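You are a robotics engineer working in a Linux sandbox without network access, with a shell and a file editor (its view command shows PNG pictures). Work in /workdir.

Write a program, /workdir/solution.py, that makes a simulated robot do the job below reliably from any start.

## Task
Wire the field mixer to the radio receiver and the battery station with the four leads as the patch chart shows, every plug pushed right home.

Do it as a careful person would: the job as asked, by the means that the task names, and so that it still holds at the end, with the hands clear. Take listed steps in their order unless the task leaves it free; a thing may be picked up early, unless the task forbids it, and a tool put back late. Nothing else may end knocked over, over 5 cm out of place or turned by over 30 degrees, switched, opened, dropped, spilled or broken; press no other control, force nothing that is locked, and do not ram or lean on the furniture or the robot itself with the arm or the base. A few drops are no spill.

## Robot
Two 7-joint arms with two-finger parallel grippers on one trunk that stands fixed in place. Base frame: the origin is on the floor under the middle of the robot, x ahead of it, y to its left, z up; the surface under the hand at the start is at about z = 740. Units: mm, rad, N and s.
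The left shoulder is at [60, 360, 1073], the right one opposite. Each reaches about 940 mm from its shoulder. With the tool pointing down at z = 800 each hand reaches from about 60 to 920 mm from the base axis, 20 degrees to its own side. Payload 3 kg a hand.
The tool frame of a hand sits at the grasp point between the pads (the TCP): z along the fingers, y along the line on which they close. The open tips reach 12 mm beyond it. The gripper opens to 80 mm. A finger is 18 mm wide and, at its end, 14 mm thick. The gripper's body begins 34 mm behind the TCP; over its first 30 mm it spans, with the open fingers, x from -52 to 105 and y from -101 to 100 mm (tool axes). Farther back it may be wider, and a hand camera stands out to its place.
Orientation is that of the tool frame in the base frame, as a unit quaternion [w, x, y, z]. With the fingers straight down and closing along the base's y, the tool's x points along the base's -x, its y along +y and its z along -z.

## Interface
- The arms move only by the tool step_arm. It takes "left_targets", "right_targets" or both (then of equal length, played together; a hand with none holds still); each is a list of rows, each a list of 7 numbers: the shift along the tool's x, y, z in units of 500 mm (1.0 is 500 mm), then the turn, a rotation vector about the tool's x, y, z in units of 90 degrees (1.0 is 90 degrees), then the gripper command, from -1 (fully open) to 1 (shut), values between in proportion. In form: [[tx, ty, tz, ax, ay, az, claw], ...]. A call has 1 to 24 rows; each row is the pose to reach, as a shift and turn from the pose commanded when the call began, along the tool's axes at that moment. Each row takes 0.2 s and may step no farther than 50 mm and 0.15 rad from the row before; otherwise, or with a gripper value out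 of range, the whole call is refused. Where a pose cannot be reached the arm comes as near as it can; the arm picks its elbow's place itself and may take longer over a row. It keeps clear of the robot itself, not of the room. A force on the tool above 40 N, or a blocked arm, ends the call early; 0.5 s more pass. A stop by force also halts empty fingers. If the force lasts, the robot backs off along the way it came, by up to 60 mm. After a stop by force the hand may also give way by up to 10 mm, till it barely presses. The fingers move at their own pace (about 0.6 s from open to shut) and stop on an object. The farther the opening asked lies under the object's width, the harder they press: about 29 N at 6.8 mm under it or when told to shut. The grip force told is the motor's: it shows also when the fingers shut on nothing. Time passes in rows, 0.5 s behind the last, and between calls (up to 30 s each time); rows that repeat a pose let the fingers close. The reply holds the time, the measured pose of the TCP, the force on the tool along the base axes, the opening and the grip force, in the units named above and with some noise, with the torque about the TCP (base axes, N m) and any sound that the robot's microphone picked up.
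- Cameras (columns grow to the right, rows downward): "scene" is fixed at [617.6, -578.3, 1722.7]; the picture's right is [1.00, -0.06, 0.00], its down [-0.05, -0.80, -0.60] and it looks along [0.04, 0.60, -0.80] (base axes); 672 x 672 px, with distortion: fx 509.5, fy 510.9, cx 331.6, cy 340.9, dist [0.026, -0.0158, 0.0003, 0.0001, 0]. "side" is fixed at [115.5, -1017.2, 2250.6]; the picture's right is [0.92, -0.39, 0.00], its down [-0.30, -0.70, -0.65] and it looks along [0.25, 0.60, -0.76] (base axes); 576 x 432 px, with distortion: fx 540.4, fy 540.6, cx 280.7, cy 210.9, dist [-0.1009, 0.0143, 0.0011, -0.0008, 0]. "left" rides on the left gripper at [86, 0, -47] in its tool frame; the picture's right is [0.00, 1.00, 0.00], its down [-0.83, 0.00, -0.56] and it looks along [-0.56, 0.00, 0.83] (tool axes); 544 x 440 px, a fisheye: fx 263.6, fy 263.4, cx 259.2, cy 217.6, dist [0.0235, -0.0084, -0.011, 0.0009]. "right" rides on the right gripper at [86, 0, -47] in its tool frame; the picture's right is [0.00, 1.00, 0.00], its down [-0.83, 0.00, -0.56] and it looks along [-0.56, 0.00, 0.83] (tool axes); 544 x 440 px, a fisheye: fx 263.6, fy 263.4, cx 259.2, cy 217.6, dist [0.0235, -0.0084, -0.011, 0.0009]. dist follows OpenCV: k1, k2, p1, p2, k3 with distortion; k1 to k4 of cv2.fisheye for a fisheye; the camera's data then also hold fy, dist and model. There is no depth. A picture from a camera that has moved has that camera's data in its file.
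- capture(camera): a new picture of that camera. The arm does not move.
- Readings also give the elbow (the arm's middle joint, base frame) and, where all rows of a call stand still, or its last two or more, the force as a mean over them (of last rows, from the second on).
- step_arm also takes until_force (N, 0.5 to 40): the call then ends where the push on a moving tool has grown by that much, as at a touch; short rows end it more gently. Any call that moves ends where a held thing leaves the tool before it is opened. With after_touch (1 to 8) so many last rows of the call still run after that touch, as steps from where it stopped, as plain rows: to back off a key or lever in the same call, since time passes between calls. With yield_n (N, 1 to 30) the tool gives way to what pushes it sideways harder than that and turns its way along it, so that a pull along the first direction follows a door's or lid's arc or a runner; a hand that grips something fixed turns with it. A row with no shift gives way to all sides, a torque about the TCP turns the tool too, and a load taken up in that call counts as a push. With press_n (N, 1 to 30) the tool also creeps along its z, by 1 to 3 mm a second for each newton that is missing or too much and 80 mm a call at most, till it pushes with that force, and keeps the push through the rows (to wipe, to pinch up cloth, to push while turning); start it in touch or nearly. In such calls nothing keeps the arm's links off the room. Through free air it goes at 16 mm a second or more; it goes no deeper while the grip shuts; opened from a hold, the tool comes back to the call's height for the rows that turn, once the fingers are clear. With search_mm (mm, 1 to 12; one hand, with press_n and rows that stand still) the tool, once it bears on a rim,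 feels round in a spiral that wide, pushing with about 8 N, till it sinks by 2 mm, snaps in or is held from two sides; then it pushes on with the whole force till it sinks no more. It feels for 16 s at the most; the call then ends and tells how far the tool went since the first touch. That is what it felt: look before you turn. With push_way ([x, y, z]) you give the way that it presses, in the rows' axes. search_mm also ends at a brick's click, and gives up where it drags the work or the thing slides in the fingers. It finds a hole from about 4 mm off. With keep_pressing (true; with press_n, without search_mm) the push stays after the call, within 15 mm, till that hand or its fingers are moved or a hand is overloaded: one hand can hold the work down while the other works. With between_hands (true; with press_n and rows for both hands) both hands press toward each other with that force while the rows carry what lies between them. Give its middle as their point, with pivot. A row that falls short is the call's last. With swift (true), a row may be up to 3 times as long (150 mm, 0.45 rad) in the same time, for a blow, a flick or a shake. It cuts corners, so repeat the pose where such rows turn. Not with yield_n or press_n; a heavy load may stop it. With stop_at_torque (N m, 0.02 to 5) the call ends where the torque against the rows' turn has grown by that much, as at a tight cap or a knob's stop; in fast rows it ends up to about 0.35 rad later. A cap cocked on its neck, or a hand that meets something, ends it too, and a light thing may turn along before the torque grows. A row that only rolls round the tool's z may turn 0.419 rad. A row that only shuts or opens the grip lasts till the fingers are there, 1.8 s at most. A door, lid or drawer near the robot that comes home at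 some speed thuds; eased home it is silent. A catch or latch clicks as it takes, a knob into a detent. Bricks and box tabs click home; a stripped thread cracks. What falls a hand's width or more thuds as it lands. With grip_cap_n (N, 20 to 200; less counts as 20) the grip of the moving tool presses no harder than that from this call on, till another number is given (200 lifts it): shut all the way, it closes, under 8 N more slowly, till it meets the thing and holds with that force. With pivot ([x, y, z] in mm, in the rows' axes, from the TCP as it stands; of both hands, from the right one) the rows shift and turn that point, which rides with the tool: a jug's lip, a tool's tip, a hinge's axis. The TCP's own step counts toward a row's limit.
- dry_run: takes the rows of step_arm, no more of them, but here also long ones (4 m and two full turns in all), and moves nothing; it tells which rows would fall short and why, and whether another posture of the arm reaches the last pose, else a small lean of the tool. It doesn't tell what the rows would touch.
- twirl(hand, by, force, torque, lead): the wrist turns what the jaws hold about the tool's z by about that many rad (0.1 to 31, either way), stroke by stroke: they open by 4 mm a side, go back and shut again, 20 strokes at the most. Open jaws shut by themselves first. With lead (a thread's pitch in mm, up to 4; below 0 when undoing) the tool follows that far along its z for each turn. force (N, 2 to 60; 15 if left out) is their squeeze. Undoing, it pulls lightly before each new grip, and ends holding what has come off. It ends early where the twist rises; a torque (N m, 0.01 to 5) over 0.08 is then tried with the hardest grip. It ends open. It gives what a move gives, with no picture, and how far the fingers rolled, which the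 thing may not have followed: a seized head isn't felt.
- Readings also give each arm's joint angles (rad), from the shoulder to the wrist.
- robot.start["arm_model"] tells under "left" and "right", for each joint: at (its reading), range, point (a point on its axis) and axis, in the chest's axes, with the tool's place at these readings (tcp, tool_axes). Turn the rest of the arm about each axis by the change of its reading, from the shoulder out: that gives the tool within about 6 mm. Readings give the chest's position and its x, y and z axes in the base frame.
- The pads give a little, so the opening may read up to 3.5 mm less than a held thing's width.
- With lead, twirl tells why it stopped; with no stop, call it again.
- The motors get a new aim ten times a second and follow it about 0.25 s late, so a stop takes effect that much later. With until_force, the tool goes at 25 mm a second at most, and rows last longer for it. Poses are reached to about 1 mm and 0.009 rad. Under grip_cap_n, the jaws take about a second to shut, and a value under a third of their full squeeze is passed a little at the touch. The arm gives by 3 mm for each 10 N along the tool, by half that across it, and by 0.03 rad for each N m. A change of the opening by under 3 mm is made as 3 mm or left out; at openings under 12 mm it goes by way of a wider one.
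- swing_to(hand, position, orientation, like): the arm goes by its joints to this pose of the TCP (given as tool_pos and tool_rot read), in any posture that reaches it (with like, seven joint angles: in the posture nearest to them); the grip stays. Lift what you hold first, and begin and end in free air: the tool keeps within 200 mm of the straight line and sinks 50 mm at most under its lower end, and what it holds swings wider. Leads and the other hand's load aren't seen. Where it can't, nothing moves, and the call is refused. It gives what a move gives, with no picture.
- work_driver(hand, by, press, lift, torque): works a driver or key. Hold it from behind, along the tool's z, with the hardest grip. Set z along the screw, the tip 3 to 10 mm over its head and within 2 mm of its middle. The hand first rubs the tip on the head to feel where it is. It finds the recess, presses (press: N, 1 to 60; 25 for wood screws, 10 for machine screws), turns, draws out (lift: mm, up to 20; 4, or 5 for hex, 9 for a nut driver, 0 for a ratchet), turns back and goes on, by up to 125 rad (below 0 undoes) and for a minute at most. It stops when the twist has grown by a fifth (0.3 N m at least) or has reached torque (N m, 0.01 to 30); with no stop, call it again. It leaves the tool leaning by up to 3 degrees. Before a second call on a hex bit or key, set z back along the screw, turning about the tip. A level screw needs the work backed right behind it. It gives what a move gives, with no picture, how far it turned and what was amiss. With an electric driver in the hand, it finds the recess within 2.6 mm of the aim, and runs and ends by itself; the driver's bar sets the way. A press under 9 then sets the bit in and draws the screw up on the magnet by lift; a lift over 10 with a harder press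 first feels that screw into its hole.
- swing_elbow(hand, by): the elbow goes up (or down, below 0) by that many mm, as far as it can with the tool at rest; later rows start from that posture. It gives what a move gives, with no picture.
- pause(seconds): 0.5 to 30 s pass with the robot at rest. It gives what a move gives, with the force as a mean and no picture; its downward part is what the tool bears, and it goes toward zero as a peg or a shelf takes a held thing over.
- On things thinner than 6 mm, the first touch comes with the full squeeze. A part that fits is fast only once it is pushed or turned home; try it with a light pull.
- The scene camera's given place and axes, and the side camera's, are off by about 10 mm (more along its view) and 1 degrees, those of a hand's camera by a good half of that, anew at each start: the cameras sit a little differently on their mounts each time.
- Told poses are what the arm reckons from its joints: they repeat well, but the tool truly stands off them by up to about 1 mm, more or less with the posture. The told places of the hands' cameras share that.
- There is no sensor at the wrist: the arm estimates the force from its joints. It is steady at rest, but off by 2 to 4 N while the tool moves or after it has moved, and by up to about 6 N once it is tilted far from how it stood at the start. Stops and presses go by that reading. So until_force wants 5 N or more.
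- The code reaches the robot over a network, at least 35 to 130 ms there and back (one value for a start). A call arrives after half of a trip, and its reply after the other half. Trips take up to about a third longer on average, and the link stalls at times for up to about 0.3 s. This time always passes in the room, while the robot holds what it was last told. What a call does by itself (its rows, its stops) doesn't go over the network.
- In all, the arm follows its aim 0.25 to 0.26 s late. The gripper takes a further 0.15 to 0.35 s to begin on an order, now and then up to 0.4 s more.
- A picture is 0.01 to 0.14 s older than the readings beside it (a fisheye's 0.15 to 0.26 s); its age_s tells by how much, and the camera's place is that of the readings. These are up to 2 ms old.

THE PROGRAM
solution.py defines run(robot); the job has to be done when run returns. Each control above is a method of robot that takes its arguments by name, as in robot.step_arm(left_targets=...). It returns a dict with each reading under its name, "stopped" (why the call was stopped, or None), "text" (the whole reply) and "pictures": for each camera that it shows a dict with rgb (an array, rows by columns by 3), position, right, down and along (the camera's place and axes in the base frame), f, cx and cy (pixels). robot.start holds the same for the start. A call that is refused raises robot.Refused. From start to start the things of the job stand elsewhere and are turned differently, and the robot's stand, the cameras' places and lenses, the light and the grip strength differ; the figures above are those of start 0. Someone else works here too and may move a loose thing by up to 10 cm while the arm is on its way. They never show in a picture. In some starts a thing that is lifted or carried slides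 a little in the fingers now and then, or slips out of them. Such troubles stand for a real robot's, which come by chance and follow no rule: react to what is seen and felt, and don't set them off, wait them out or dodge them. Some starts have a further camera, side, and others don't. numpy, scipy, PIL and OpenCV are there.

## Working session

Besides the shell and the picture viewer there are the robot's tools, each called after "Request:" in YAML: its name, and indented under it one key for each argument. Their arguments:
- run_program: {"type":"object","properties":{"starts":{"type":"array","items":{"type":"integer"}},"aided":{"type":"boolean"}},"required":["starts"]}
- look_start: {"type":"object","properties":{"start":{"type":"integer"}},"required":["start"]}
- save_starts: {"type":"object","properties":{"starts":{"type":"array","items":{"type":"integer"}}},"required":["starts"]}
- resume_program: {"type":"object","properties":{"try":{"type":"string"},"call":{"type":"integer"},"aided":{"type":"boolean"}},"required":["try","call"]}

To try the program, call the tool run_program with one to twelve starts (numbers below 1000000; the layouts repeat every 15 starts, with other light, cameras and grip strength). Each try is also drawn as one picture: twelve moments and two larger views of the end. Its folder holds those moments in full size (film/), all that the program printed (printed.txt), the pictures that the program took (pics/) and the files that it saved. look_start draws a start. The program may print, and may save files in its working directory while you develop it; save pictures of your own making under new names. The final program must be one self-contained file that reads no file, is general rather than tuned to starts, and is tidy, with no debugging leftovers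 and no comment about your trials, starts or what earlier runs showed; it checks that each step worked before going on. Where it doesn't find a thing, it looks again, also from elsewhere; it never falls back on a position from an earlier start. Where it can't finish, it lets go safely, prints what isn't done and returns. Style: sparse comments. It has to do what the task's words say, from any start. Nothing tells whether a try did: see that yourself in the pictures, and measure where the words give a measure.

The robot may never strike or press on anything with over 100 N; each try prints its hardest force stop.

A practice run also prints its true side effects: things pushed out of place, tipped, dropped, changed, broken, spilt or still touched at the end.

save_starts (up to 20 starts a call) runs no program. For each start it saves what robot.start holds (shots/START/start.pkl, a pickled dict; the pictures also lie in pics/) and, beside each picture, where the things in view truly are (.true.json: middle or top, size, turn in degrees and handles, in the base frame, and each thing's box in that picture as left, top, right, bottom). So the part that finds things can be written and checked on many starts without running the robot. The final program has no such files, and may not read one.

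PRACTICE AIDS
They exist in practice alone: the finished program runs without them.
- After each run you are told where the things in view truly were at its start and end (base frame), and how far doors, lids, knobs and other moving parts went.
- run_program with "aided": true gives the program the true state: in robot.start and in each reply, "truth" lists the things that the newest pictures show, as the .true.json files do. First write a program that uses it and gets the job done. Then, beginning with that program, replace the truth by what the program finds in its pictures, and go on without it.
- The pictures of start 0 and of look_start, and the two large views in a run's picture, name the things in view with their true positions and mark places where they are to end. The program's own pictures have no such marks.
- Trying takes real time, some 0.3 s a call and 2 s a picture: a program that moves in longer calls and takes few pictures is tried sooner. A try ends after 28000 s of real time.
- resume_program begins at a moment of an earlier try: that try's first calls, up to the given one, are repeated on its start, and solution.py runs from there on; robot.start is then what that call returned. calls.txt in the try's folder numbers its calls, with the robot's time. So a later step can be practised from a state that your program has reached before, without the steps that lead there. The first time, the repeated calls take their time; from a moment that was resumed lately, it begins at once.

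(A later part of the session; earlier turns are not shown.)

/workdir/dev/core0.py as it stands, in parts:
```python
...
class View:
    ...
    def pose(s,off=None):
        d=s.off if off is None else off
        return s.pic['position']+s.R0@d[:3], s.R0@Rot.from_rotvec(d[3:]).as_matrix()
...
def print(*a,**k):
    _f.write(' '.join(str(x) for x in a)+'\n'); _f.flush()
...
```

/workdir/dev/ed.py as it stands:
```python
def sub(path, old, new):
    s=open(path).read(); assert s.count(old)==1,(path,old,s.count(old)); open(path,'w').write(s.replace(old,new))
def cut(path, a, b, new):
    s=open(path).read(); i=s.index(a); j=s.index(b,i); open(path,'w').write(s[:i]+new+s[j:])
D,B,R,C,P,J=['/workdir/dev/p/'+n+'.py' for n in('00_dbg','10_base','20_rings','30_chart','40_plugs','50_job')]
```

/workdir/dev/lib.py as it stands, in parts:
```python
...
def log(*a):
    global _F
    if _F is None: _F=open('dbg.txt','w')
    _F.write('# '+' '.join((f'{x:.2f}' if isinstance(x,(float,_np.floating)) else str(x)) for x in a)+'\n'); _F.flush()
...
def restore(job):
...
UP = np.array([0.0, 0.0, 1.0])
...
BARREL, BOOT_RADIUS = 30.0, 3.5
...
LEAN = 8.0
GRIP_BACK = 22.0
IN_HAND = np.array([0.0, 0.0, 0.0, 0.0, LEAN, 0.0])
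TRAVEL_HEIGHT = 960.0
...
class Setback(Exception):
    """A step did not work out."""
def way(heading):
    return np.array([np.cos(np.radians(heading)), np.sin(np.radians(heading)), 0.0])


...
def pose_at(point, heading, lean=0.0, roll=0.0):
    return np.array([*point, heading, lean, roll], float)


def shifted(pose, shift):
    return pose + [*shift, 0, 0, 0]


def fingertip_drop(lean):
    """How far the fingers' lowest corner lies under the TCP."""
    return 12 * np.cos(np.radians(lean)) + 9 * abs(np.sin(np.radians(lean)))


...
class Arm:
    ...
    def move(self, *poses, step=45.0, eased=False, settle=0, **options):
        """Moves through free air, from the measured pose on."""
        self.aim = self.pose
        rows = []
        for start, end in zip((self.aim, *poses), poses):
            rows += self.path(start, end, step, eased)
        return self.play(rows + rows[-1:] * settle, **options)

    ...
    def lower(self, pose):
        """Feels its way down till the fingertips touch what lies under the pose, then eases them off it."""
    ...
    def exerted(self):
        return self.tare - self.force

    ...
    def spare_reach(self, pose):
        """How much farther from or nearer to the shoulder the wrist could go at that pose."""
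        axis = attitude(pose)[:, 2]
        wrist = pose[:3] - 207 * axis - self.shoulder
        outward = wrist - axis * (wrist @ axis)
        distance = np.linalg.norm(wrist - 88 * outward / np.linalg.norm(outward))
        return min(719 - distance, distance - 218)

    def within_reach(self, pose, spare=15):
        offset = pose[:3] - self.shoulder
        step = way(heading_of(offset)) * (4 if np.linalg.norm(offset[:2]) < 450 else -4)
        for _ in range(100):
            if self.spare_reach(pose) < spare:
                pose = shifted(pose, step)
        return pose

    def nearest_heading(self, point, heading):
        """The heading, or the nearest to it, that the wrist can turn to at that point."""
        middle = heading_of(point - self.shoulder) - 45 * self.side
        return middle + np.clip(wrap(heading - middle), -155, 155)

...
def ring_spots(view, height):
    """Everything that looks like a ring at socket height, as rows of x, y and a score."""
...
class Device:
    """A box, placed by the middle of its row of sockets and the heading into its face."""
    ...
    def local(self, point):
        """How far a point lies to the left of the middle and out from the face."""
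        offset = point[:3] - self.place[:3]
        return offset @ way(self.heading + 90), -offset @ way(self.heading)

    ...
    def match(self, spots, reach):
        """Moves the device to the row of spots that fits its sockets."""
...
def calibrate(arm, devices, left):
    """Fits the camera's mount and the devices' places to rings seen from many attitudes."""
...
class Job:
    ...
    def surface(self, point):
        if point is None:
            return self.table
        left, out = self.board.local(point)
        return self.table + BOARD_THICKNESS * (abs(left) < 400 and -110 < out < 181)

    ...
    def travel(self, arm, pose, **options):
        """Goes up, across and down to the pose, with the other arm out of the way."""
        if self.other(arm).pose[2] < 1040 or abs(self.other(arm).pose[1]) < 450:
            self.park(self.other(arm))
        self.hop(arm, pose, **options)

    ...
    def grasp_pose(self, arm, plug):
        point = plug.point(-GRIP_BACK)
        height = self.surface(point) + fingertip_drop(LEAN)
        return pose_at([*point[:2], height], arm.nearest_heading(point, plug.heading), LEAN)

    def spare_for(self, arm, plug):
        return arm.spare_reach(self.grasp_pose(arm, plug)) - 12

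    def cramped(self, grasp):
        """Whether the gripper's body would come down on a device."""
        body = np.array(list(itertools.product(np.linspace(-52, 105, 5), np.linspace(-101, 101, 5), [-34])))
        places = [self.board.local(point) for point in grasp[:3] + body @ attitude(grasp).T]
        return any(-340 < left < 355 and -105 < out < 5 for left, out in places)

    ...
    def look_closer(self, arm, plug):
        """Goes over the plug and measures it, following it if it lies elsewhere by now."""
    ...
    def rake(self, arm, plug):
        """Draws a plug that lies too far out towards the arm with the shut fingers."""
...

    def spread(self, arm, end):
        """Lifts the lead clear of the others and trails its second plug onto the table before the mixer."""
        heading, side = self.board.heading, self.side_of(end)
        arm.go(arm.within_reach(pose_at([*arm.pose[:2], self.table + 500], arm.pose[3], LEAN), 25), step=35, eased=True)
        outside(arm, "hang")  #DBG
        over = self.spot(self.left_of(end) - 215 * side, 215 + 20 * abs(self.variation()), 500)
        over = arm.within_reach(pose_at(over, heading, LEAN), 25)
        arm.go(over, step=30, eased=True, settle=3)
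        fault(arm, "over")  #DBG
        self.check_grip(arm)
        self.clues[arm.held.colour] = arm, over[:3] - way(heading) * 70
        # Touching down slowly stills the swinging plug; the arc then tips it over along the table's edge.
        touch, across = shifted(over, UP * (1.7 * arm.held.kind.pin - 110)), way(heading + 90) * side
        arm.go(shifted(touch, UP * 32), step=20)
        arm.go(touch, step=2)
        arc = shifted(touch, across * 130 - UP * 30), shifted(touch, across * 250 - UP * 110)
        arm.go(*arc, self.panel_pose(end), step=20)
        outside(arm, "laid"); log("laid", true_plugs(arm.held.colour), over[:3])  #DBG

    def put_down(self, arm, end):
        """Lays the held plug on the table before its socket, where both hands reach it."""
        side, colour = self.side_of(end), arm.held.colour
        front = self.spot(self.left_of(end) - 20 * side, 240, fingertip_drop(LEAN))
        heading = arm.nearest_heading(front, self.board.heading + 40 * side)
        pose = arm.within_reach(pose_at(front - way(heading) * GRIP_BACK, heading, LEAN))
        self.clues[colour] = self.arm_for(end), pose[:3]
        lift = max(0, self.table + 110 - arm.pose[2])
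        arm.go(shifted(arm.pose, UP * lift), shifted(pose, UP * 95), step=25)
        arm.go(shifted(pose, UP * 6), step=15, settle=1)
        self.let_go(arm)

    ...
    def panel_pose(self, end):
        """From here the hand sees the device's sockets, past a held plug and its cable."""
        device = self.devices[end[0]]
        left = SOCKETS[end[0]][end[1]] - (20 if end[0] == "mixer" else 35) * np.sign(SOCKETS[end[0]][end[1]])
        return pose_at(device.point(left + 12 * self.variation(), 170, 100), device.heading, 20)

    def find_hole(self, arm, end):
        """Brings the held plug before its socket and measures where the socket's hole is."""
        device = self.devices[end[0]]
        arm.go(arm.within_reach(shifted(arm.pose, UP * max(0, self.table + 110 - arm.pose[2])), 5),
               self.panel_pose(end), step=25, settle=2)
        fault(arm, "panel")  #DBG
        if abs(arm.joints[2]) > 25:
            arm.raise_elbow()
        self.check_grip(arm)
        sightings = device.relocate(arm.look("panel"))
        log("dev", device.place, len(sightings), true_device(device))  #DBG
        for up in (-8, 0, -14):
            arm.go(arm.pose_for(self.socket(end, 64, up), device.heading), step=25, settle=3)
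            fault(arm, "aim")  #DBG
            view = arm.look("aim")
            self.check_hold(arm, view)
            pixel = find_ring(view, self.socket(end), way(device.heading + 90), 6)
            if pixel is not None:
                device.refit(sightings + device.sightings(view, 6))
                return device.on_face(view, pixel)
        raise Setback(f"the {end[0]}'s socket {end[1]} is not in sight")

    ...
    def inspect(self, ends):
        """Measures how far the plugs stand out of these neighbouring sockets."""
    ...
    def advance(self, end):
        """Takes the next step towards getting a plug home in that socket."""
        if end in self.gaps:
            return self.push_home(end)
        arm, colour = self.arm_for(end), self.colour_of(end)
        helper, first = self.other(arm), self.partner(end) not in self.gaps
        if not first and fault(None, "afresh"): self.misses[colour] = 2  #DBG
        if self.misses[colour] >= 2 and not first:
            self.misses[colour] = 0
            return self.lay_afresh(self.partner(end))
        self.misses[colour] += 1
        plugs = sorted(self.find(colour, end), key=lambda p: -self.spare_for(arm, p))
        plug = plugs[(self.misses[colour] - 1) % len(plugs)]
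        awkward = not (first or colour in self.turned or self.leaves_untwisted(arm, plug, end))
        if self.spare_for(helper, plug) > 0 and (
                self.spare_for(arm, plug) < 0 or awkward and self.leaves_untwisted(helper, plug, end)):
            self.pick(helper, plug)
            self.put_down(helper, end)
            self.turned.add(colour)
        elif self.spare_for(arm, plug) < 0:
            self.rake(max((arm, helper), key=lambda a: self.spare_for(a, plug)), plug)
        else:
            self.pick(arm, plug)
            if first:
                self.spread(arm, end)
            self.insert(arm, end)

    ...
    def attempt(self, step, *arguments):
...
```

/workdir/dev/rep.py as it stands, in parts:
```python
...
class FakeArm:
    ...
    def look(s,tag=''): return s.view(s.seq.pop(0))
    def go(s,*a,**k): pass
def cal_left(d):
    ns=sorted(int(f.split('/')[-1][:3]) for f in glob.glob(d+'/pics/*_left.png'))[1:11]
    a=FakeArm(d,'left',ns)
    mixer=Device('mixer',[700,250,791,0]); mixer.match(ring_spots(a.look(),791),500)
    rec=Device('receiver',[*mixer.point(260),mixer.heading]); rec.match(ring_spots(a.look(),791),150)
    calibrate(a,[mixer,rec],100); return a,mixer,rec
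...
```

```bash
cd /workdir/dev; cp -r p p_before12; cat > e12.py <<'E'
from ed import *
sub(J,'''        point = plug.point(-GRIP_BACK)
        height = self.surface(point) + fingertip_drop(LEAN)
        return pose_at([*point[:2], height], arm.nearest_heading(point, plug.heading), LEAN)
''','''        """The hand takes a plug in line with it, or a little askew where that clears a device."""
        point = plug.point(-GRIP_BACK)
        point[2] = self.surface(point) + fingertip_drop(LEAN)
        poses = [pose_at(point, arm.nearest_heading(point, plug.heading + turn), LEAN) for turn in (0, 9, -9, 18, -18)]
        return next((pose for pose in poses if not self.cramped(pose)), poses[0])
''')
sub(J,'''    def spread(self, arm, end):''','''    def drag(self, arm, plug):
        """Slides a plug along its length under one fingertip, to part it from whatever lies against it."""
        arm.width, strokes = 30, []
        plug = self.look_closer(arm, plug)
        top = plug.point(-BARREL / 2) + UP * (plug.kind.radius + fingertip_drop(0))
        for turn, side, forth in itertools.product((0, 90, -90), (1, -1), (1, -1)):
            heading = arm.nearest_heading(top, plug.heading + turn)
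            start = pose_at(top + way(heading + 90) * side * (arm.width + FINGER) / 2, heading)
            end = shifted(start, way(plug.heading) * forth * (plug.kind.pin + 45))
            if not any(self.cramped(pose) or arm.spare_reach(pose) < 5 for pose in (start, end)):
                strokes.append((arm.spare_reach(end) - abs(turn), start, end))
        if not strokes:
            raise Setback(f"the {plug.colour} plug is hemmed in")
        _, start, end = max(strokes, key=lambda stroke: stroke[0])
        log("drag", plug.place, start, end)  #DBG
        self.travel(arm, shifted(start, UP * 40))
        clearance = arm.lower(start)
        pressed = shifted(arm.pose, -UP * (clearance + 2))
        arm.move(pressed, pressed + end - start, step=4)
        log("dragged", arm.exerted())  #DBG
        arm.go(shifted(arm.pose, UP * 60), step=15)

    def way_out(self, arm):
        """Poses that lift the hand and, from beside a device, bring it round to the front."""
        back = max(0, 120 - self.board.local(arm.pose)[1])
        lifted = shifted(arm.pose, UP * max(0, self.table + 110 + min(back, 80) - arm.pose[2]))
        return [arm.within_reach(pose, 5) for pose in (lifted, shifted(lifted, -way(self.board.heading) * back))]

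    def spread(self, arm, end):''')
sub(J,'''        lift = max(0, self.table + 110 - arm.pose[2])
        arm.go(shifted(arm.pose, UP * lift), shifted(pose, UP * 95), step=25)
''','''        arm.go(*self.way_out(arm), shifted(pose, UP * 95), step=25)
''')
sub(J,'''        arm.go(arm.within_reach(shifted(arm.pose, UP * max(0, self.table + 110 - arm.pose[2])), 5),
               self.panel_pose(end), step=25, settle=2)
''','''        arm.go(*self.way_out(arm), self.panel_pose(end), step=25, settle=2)
''')
sub(J,'''        if self.spare_for(helper, plug) > 0 and (
''','''        nearer = max((arm, helper), key=lambda a: self.spare_for(a, plug))
        if self.misses[colour] % 3 == 0 and self.spare_for(nearer, plug) > 0:
            self.drag(nearer, plug)
        elif self.spare_for(helper, plug) > 0 and (
''')
sub(J,'''            self.rake(max((arm, helper), key=lambda a: self.spare_for(a, plug)), plug)
''','''            self.rake(nearer, plug)
''')
sub(B,'''GRIP_BACK = 22.0
''','''FINGER, GRIP_BACK = 14.0, 22.0
''')
E
python e12.py; cat > mkst3.py <<'E'
from rep import *
import collections
d='../runs/050_start520220'
a,mixer,rec=cal_left(d)
r=FakeArm(d,'right',[39,42,44,47,49,52,54,57,59])
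st=Device('station',[*mixer.point(-250),mixer.heading]); st.match(ring_spots(r.look(),st.place[2]),150); calibrate(r,[st,Device('mixer',mixer.place)],20)
arm=lambda a:dict(mount=a.mount,told_mount=a.told_mount,white=a.white,aim=np.zeros(6),width=24,held=None)
wiring={'red':[('receiver','A'),('mixer','IN 1')],'blue':[('receiver','B'),('mixer','IN 3')],'yellow':[('mixer','TC'),('station','TC')],'white':[('mixer','DC'),('station','DC')]}
with open(d+'/state.pk','wb') as f:
  for call in (int(x) for x in sys.argv[1:]):
    pickle.dump(dict(call=call,left=arm(a),right=arm(r),board=mixer.place.copy(),devices=dict(mixer=mixer.place,receiver=rec.place,station=st.place),clues={},
      rest=dict(wiring=wiring,gaps={('station','DC'):0.,('mixer','DC'):0.},snaps=collections.Counter(),misses=collections.Counter(),turned=set(),setbacks=0)),f)
E
sed -n '145,176p' ../runs/050_start520220/calls.txt | awk '{printf "%s:%s:%s ", $1,$2,substr($4,1,4)}' | sed 's/:step//g'; python mkst3.py 150 175
cat > tail_y.py <<'E'
def run(robot):
    job = restore(Job(robot))
    end=('station','TC')
    for _ in range(8):
        if end not in job.gaps: job.attempt(job.advance,end)
    job.inspect([end]); print(job.gaps)
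E
python build.py debug 50:520220 175 tail_y.py
```

```text
145:238.7 146:240.3 147:241.5 148:243.0 149:243.1:capt 150:244.4 151:247.2:swin 152:248.0 153:250.0:swin 154:251.5 155:251.5:capt 156:254.1:swin 157:255.9 158:255.9:capt 159:257.8 160:259.3 161:260.3 162:262.4:swin 163:263.3 164:263.4:capt 165:268.7:swin 166:270.2 167:271.2 168:272.7 169:274.9 170:276.8 171:278.8 172:279.7 173:282.2 174:283.8 175:285.1 176:290.0:swin # cal left [38, 12] [-0.17  2.61  0.18] [ 0.4  -0.46  0.25] [692.6  265.8  790.87  -3.28 707.93 525.55 790.6   -3.2 ] 0.08 0.28
# cal right [15, 27] [ 1.84 -1.89  5.3 ] [ 0.4  -0.01 -0.22] [677.75  15.22 791.04  -3.5  692.45 264.83 791.43  -3.42] 0.10 0.51
```

Request:
resume_program:
  try: "050_start520220"
  call: 175

```text
start 520220: the program ran to its end; ended at 460 s after 129 calls; force stops 0; side effects: none; picture: runs/051_start520220/film.png
truly, at the start (base frame, mm): red lead middle [628.0, 865.0, 743.0]; red plug middle [624.0, 732.0, 747.0], turned 6.0 degrees; red plug middle [665.0, 738.0, 747.0], turned 6.0 degrees; blue lead middle [360.0, 817.0, 743.0]; blue plug middle [412.0, 694.0, 747.0], turned 31.0 degrees; blue plug middle [447.0, 717.0, 747.0], turned 31.0 degrees; yellow lead middle [804.0, -308.0, 744.0]; yellow plug middle [820.0, -188.0, 746.0], turned 163.0 degrees; yellow plug middle [862.0, -193.0, 746.0], turned 162.0 degrees; white lead middle [748.0, -323.0, 743.0]; white plug middle [730.0, -197.0, 746.0], turned 2.0 degrees; white plug middle [772.0, -206.0, 746.0], turned -1.0 degrees; work board middle [656.0, 267.0, 745.0], turned -93.0 degrees; battery station middle [726.0, 13.0, 797.0], turned -93.0 degrees
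truly, at the end (base frame, mm): red lead middle [628.0, 865.0, 743.0]; red plug middle [624.0, 732.0, 747.0], turned 6.0 degrees; red plug middle [665.0, 738.0, 747.0], turned 6.0 degrees; blue lead middle [360.0, 817.0, 743.0]; blue plug middle [412.0, 694.0, 747.0], turned 31.0 degrees; blue plug middle [447.0, 717.0, 747.0], turned 31.0 degrees; yellow lead middle [742.0, -306.0, 743.0]; yellow plug middle [797.0, -190.0, 746.0], turned 147.0 degrees; yellow plug middle [813.0, -212.0, 746.0], turned 158.0 degrees; white lead middle [567.0, 82.0, 777.0]; white plug middle [661.0, -19.0, 791.0], turned -118.0 degrees; white plug middle [671.0, 166.0, 790.0], turned 85.0 degrees; battery station middle [727.0, 13.0, 797.0], turned -93.0 degrees; work board middle [656.0, 267.0, 745.0], turned -93.0 degrees; field mixer middle [741.0, 262.0, 793.0], turned -93.0 degrees; patch chart middle [970.0, 231.0, 873.0], turned -88.0 degrees
Setback: something is under the right hand's fingers.
Setback: something is under the right hand's fingers.
Setback: something is under the right hand's fingers.
Setback: something is under the right hand's fingers.
Setback: something is under the right hand's fingers.
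Setback: the yellow plug is not in the fingers.
{('station', 'DC'): 0.0, ('mixer', 'DC'): 0.0}
```

```bash
cd /workdir; cp dev/final_2.py solution.py; cut -c1-200 runs/051_start520220/dbg.txt | grep -v "^t \|push \|# dev" | uniq -c
```

```text
      1 # ===== advance [('station', 'TC')] call 175
      1 # pic 0 find yellow right
      1 # plugs yellow [(array([ 818., -159.,  746.,   56.]), 0.86)]
      1 # pic 1 above right
      1 # plugs yellow [(array([ 817., -160.,  746.,   56.]), 0.86), (array([ 823., -178.,  746.,   66.]), 0.81)]
      1 # closer [ 816.02 -160.97  745.87   57.54    0.  ] 0.91 False []
      1 # SETBACK something is under the right hand's fingers
      1 # pic 2 setback scene
      1 # ===== advance [('station', 'TC')] call 187
      1 # pic 3 find yellow right
      1 # plugs yellow [(array([ 816., -160.,  746.,   56.]), 0.85)]
      1 # pic 4 above right
      1 # plugs yellow [(array([ 817., -160.,  746.,   56.]), 0.85), (array([ 823., -177.,  746.,   66.]), 0.8)]
      1 # closer [ 815.96 -161.04  745.87   57.74    0.  ] 0.91 False []
      1 # SETBACK something is under the right hand's fingers
      1 # pic 5 setback scene
      1 # ===== advance [('station', 'TC')] call 200
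      1 # pic 6 find yellow right
      1 # plugs yellow [(array([ 817., -159.,  746.,   56.]), 0.87)]
      1 # pic 7 above right
      1 # plugs yellow [(array([ 816., -159.,  746.,   58.]), 0.87), (array([ 824., -177.,  746.,   66.]), 0.82)]
      1 # closer [ 816.17 -160.91  745.87   57.3     0.  ] 0.91 False []
      1 # drag [ 816.17 -160.91  745.87   57.3     0.  ] [ 826.58 -185.41  763.87   57.3     0.      0.  ] [ 794.71 -235.06  763.87   57.3     0.      0.  ]
      1 # lower -0.17 [ 0.02 -0.19  0.63 -0.07 -0.    0.  ] [-0.4 -0.3  0.3] 
      1 # dragged [ 0.7 -0.3  1.1]
      1 # ===== advance [('station', 'TC')] call 218
      1 # pic 8 find yellow right
      1 # plugs yellow [(array([ 823., -176.,  746.,   68.]), 0.88), (array([ 806., -177.,  746.,   56.]), 0.84)]
      1 # pic 9 above right
      1 # plugs yellow [(array([ 823., -175.,  746.,   68.]), 0.91), (array([ 804., -177.,  746.,   58.]), 0.84)]
      1 # closer [ 822.22 -177.38  745.87   66.81   -0.  ] 0.94 False []
      1 # SETBACK something is under the right hand's fingers
      1 # pic 10 setback scene
      1 # ===== advance [('station', 'TC')] call 231
      1 # pic 11 find yellow right
      1 # plugs yellow [(array([ 824., -176.,  746.,   66.]), 0.9), (array([ 805., -176.,  746.,   56.]), 0.86)]
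      1 # pic 12 above right
      1 # plugs yellow [(array([ 824., -176.,  746.,   66.]), 0.95), (array([ 804., -177.,  746.,   58.]), 0.84)]
      1 # closer [ 805.63 -179.23  745.87   52.86   -0.  ] 0.94 False []
      1 # SETBACK something is under the right hand's fingers
      1 # pic 13 setback scene
      1 # ===== advance [('station', 'TC')] call 244
      1 # pic 14 find yellow right
      1 # plugs yellow [(array([ 823., -178.,  746.,   66.]), 0.92), (array([ 805., -177.,  746.,   56.]), 0.88)]
      1 # pic 15 above right
      1 # plugs yellow [(array([ 823., -177.,  746.,   66.]), 0.95), (array([ 805., -176.,  746.,   58.]), 0.88)]
      1 # closer [ 822.42 -178.87  745.87   65.68   -0.  ] 0.97 False []
      1 # drag [ 822.42 -178.87  745.87   65.68   -0.  ] [ 796.19 -183.48  763.87   65.68    0.      0.  ] [ 771.89 -237.25  763.87   65.68    0.      0.  ]
      1 # lower -0.37 [ 0.21  0.18  0.73 -0.43 -0.1   0.06] [ 0.3 -0.8 -0.8] 
      1 # dragged [ 0.5 -0.5  0.9]
      1 # ===== advance [('station', 'TC')] call 263
      1 # pic 16 find yellow right
      1 # plugs yellow [(array([ 806., -178.,  746.,   56.]), 1.03), (array([ 817., -200.,  746.,   66.]), 1.02)]
      1 # pic 17 above right
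      1 # plugs yellow [(array([ 816., -200.,  746.,   68.]), 1.02), (array([ 805., -179.,  746.,   56.]), 1.0)]
      1 # closer [ 804.29 -179.84  745.87   55.98    0.  ] 0.94 False []
      1 # SETBACK something is under the right hand's fingers
      1 # pic 18 setback scene
      1 # ===== advance [('station', 'TC')] call 276
      1 # pic 19 find yellow right
      1 # plugs yellow [(array([ 805., -178.,  746.,   56.]), 1.02), (array([ 817., -199.,  746.,   66.]), 1.02)]
      1 # pic 20 above right
      1 # plugs yellow [(array([ 817., -199.,  746.,   68.]), 1.01), (array([ 806., -177.,  746.,   56.]), 1.0)]
      1 # closer [ 816.   -200.84  745.87   67.77    0.  ] 0.97 False []
      1 # lower 9.60 [-1.28  0.3  10.4   0.26 -0.18 -0.3 ] [ 1.4  0.4 -1.3] 
      1 # held0 [22.38  0.   -7.94  0.    0.  ] 0.00 50.59
      1 # SETBACK the yellow plug is not in the fingers
      1 # pic 21 setback scene
      1 # pic 22 check right
      1 # gap yellow 6.97 share 0.26 contrast -0.00 true []
      1 # pic 23 panel right
      1 # pic 24 check right
      1 # gap yellow 7.37 share 0.18 contrast -0.00 true []
```

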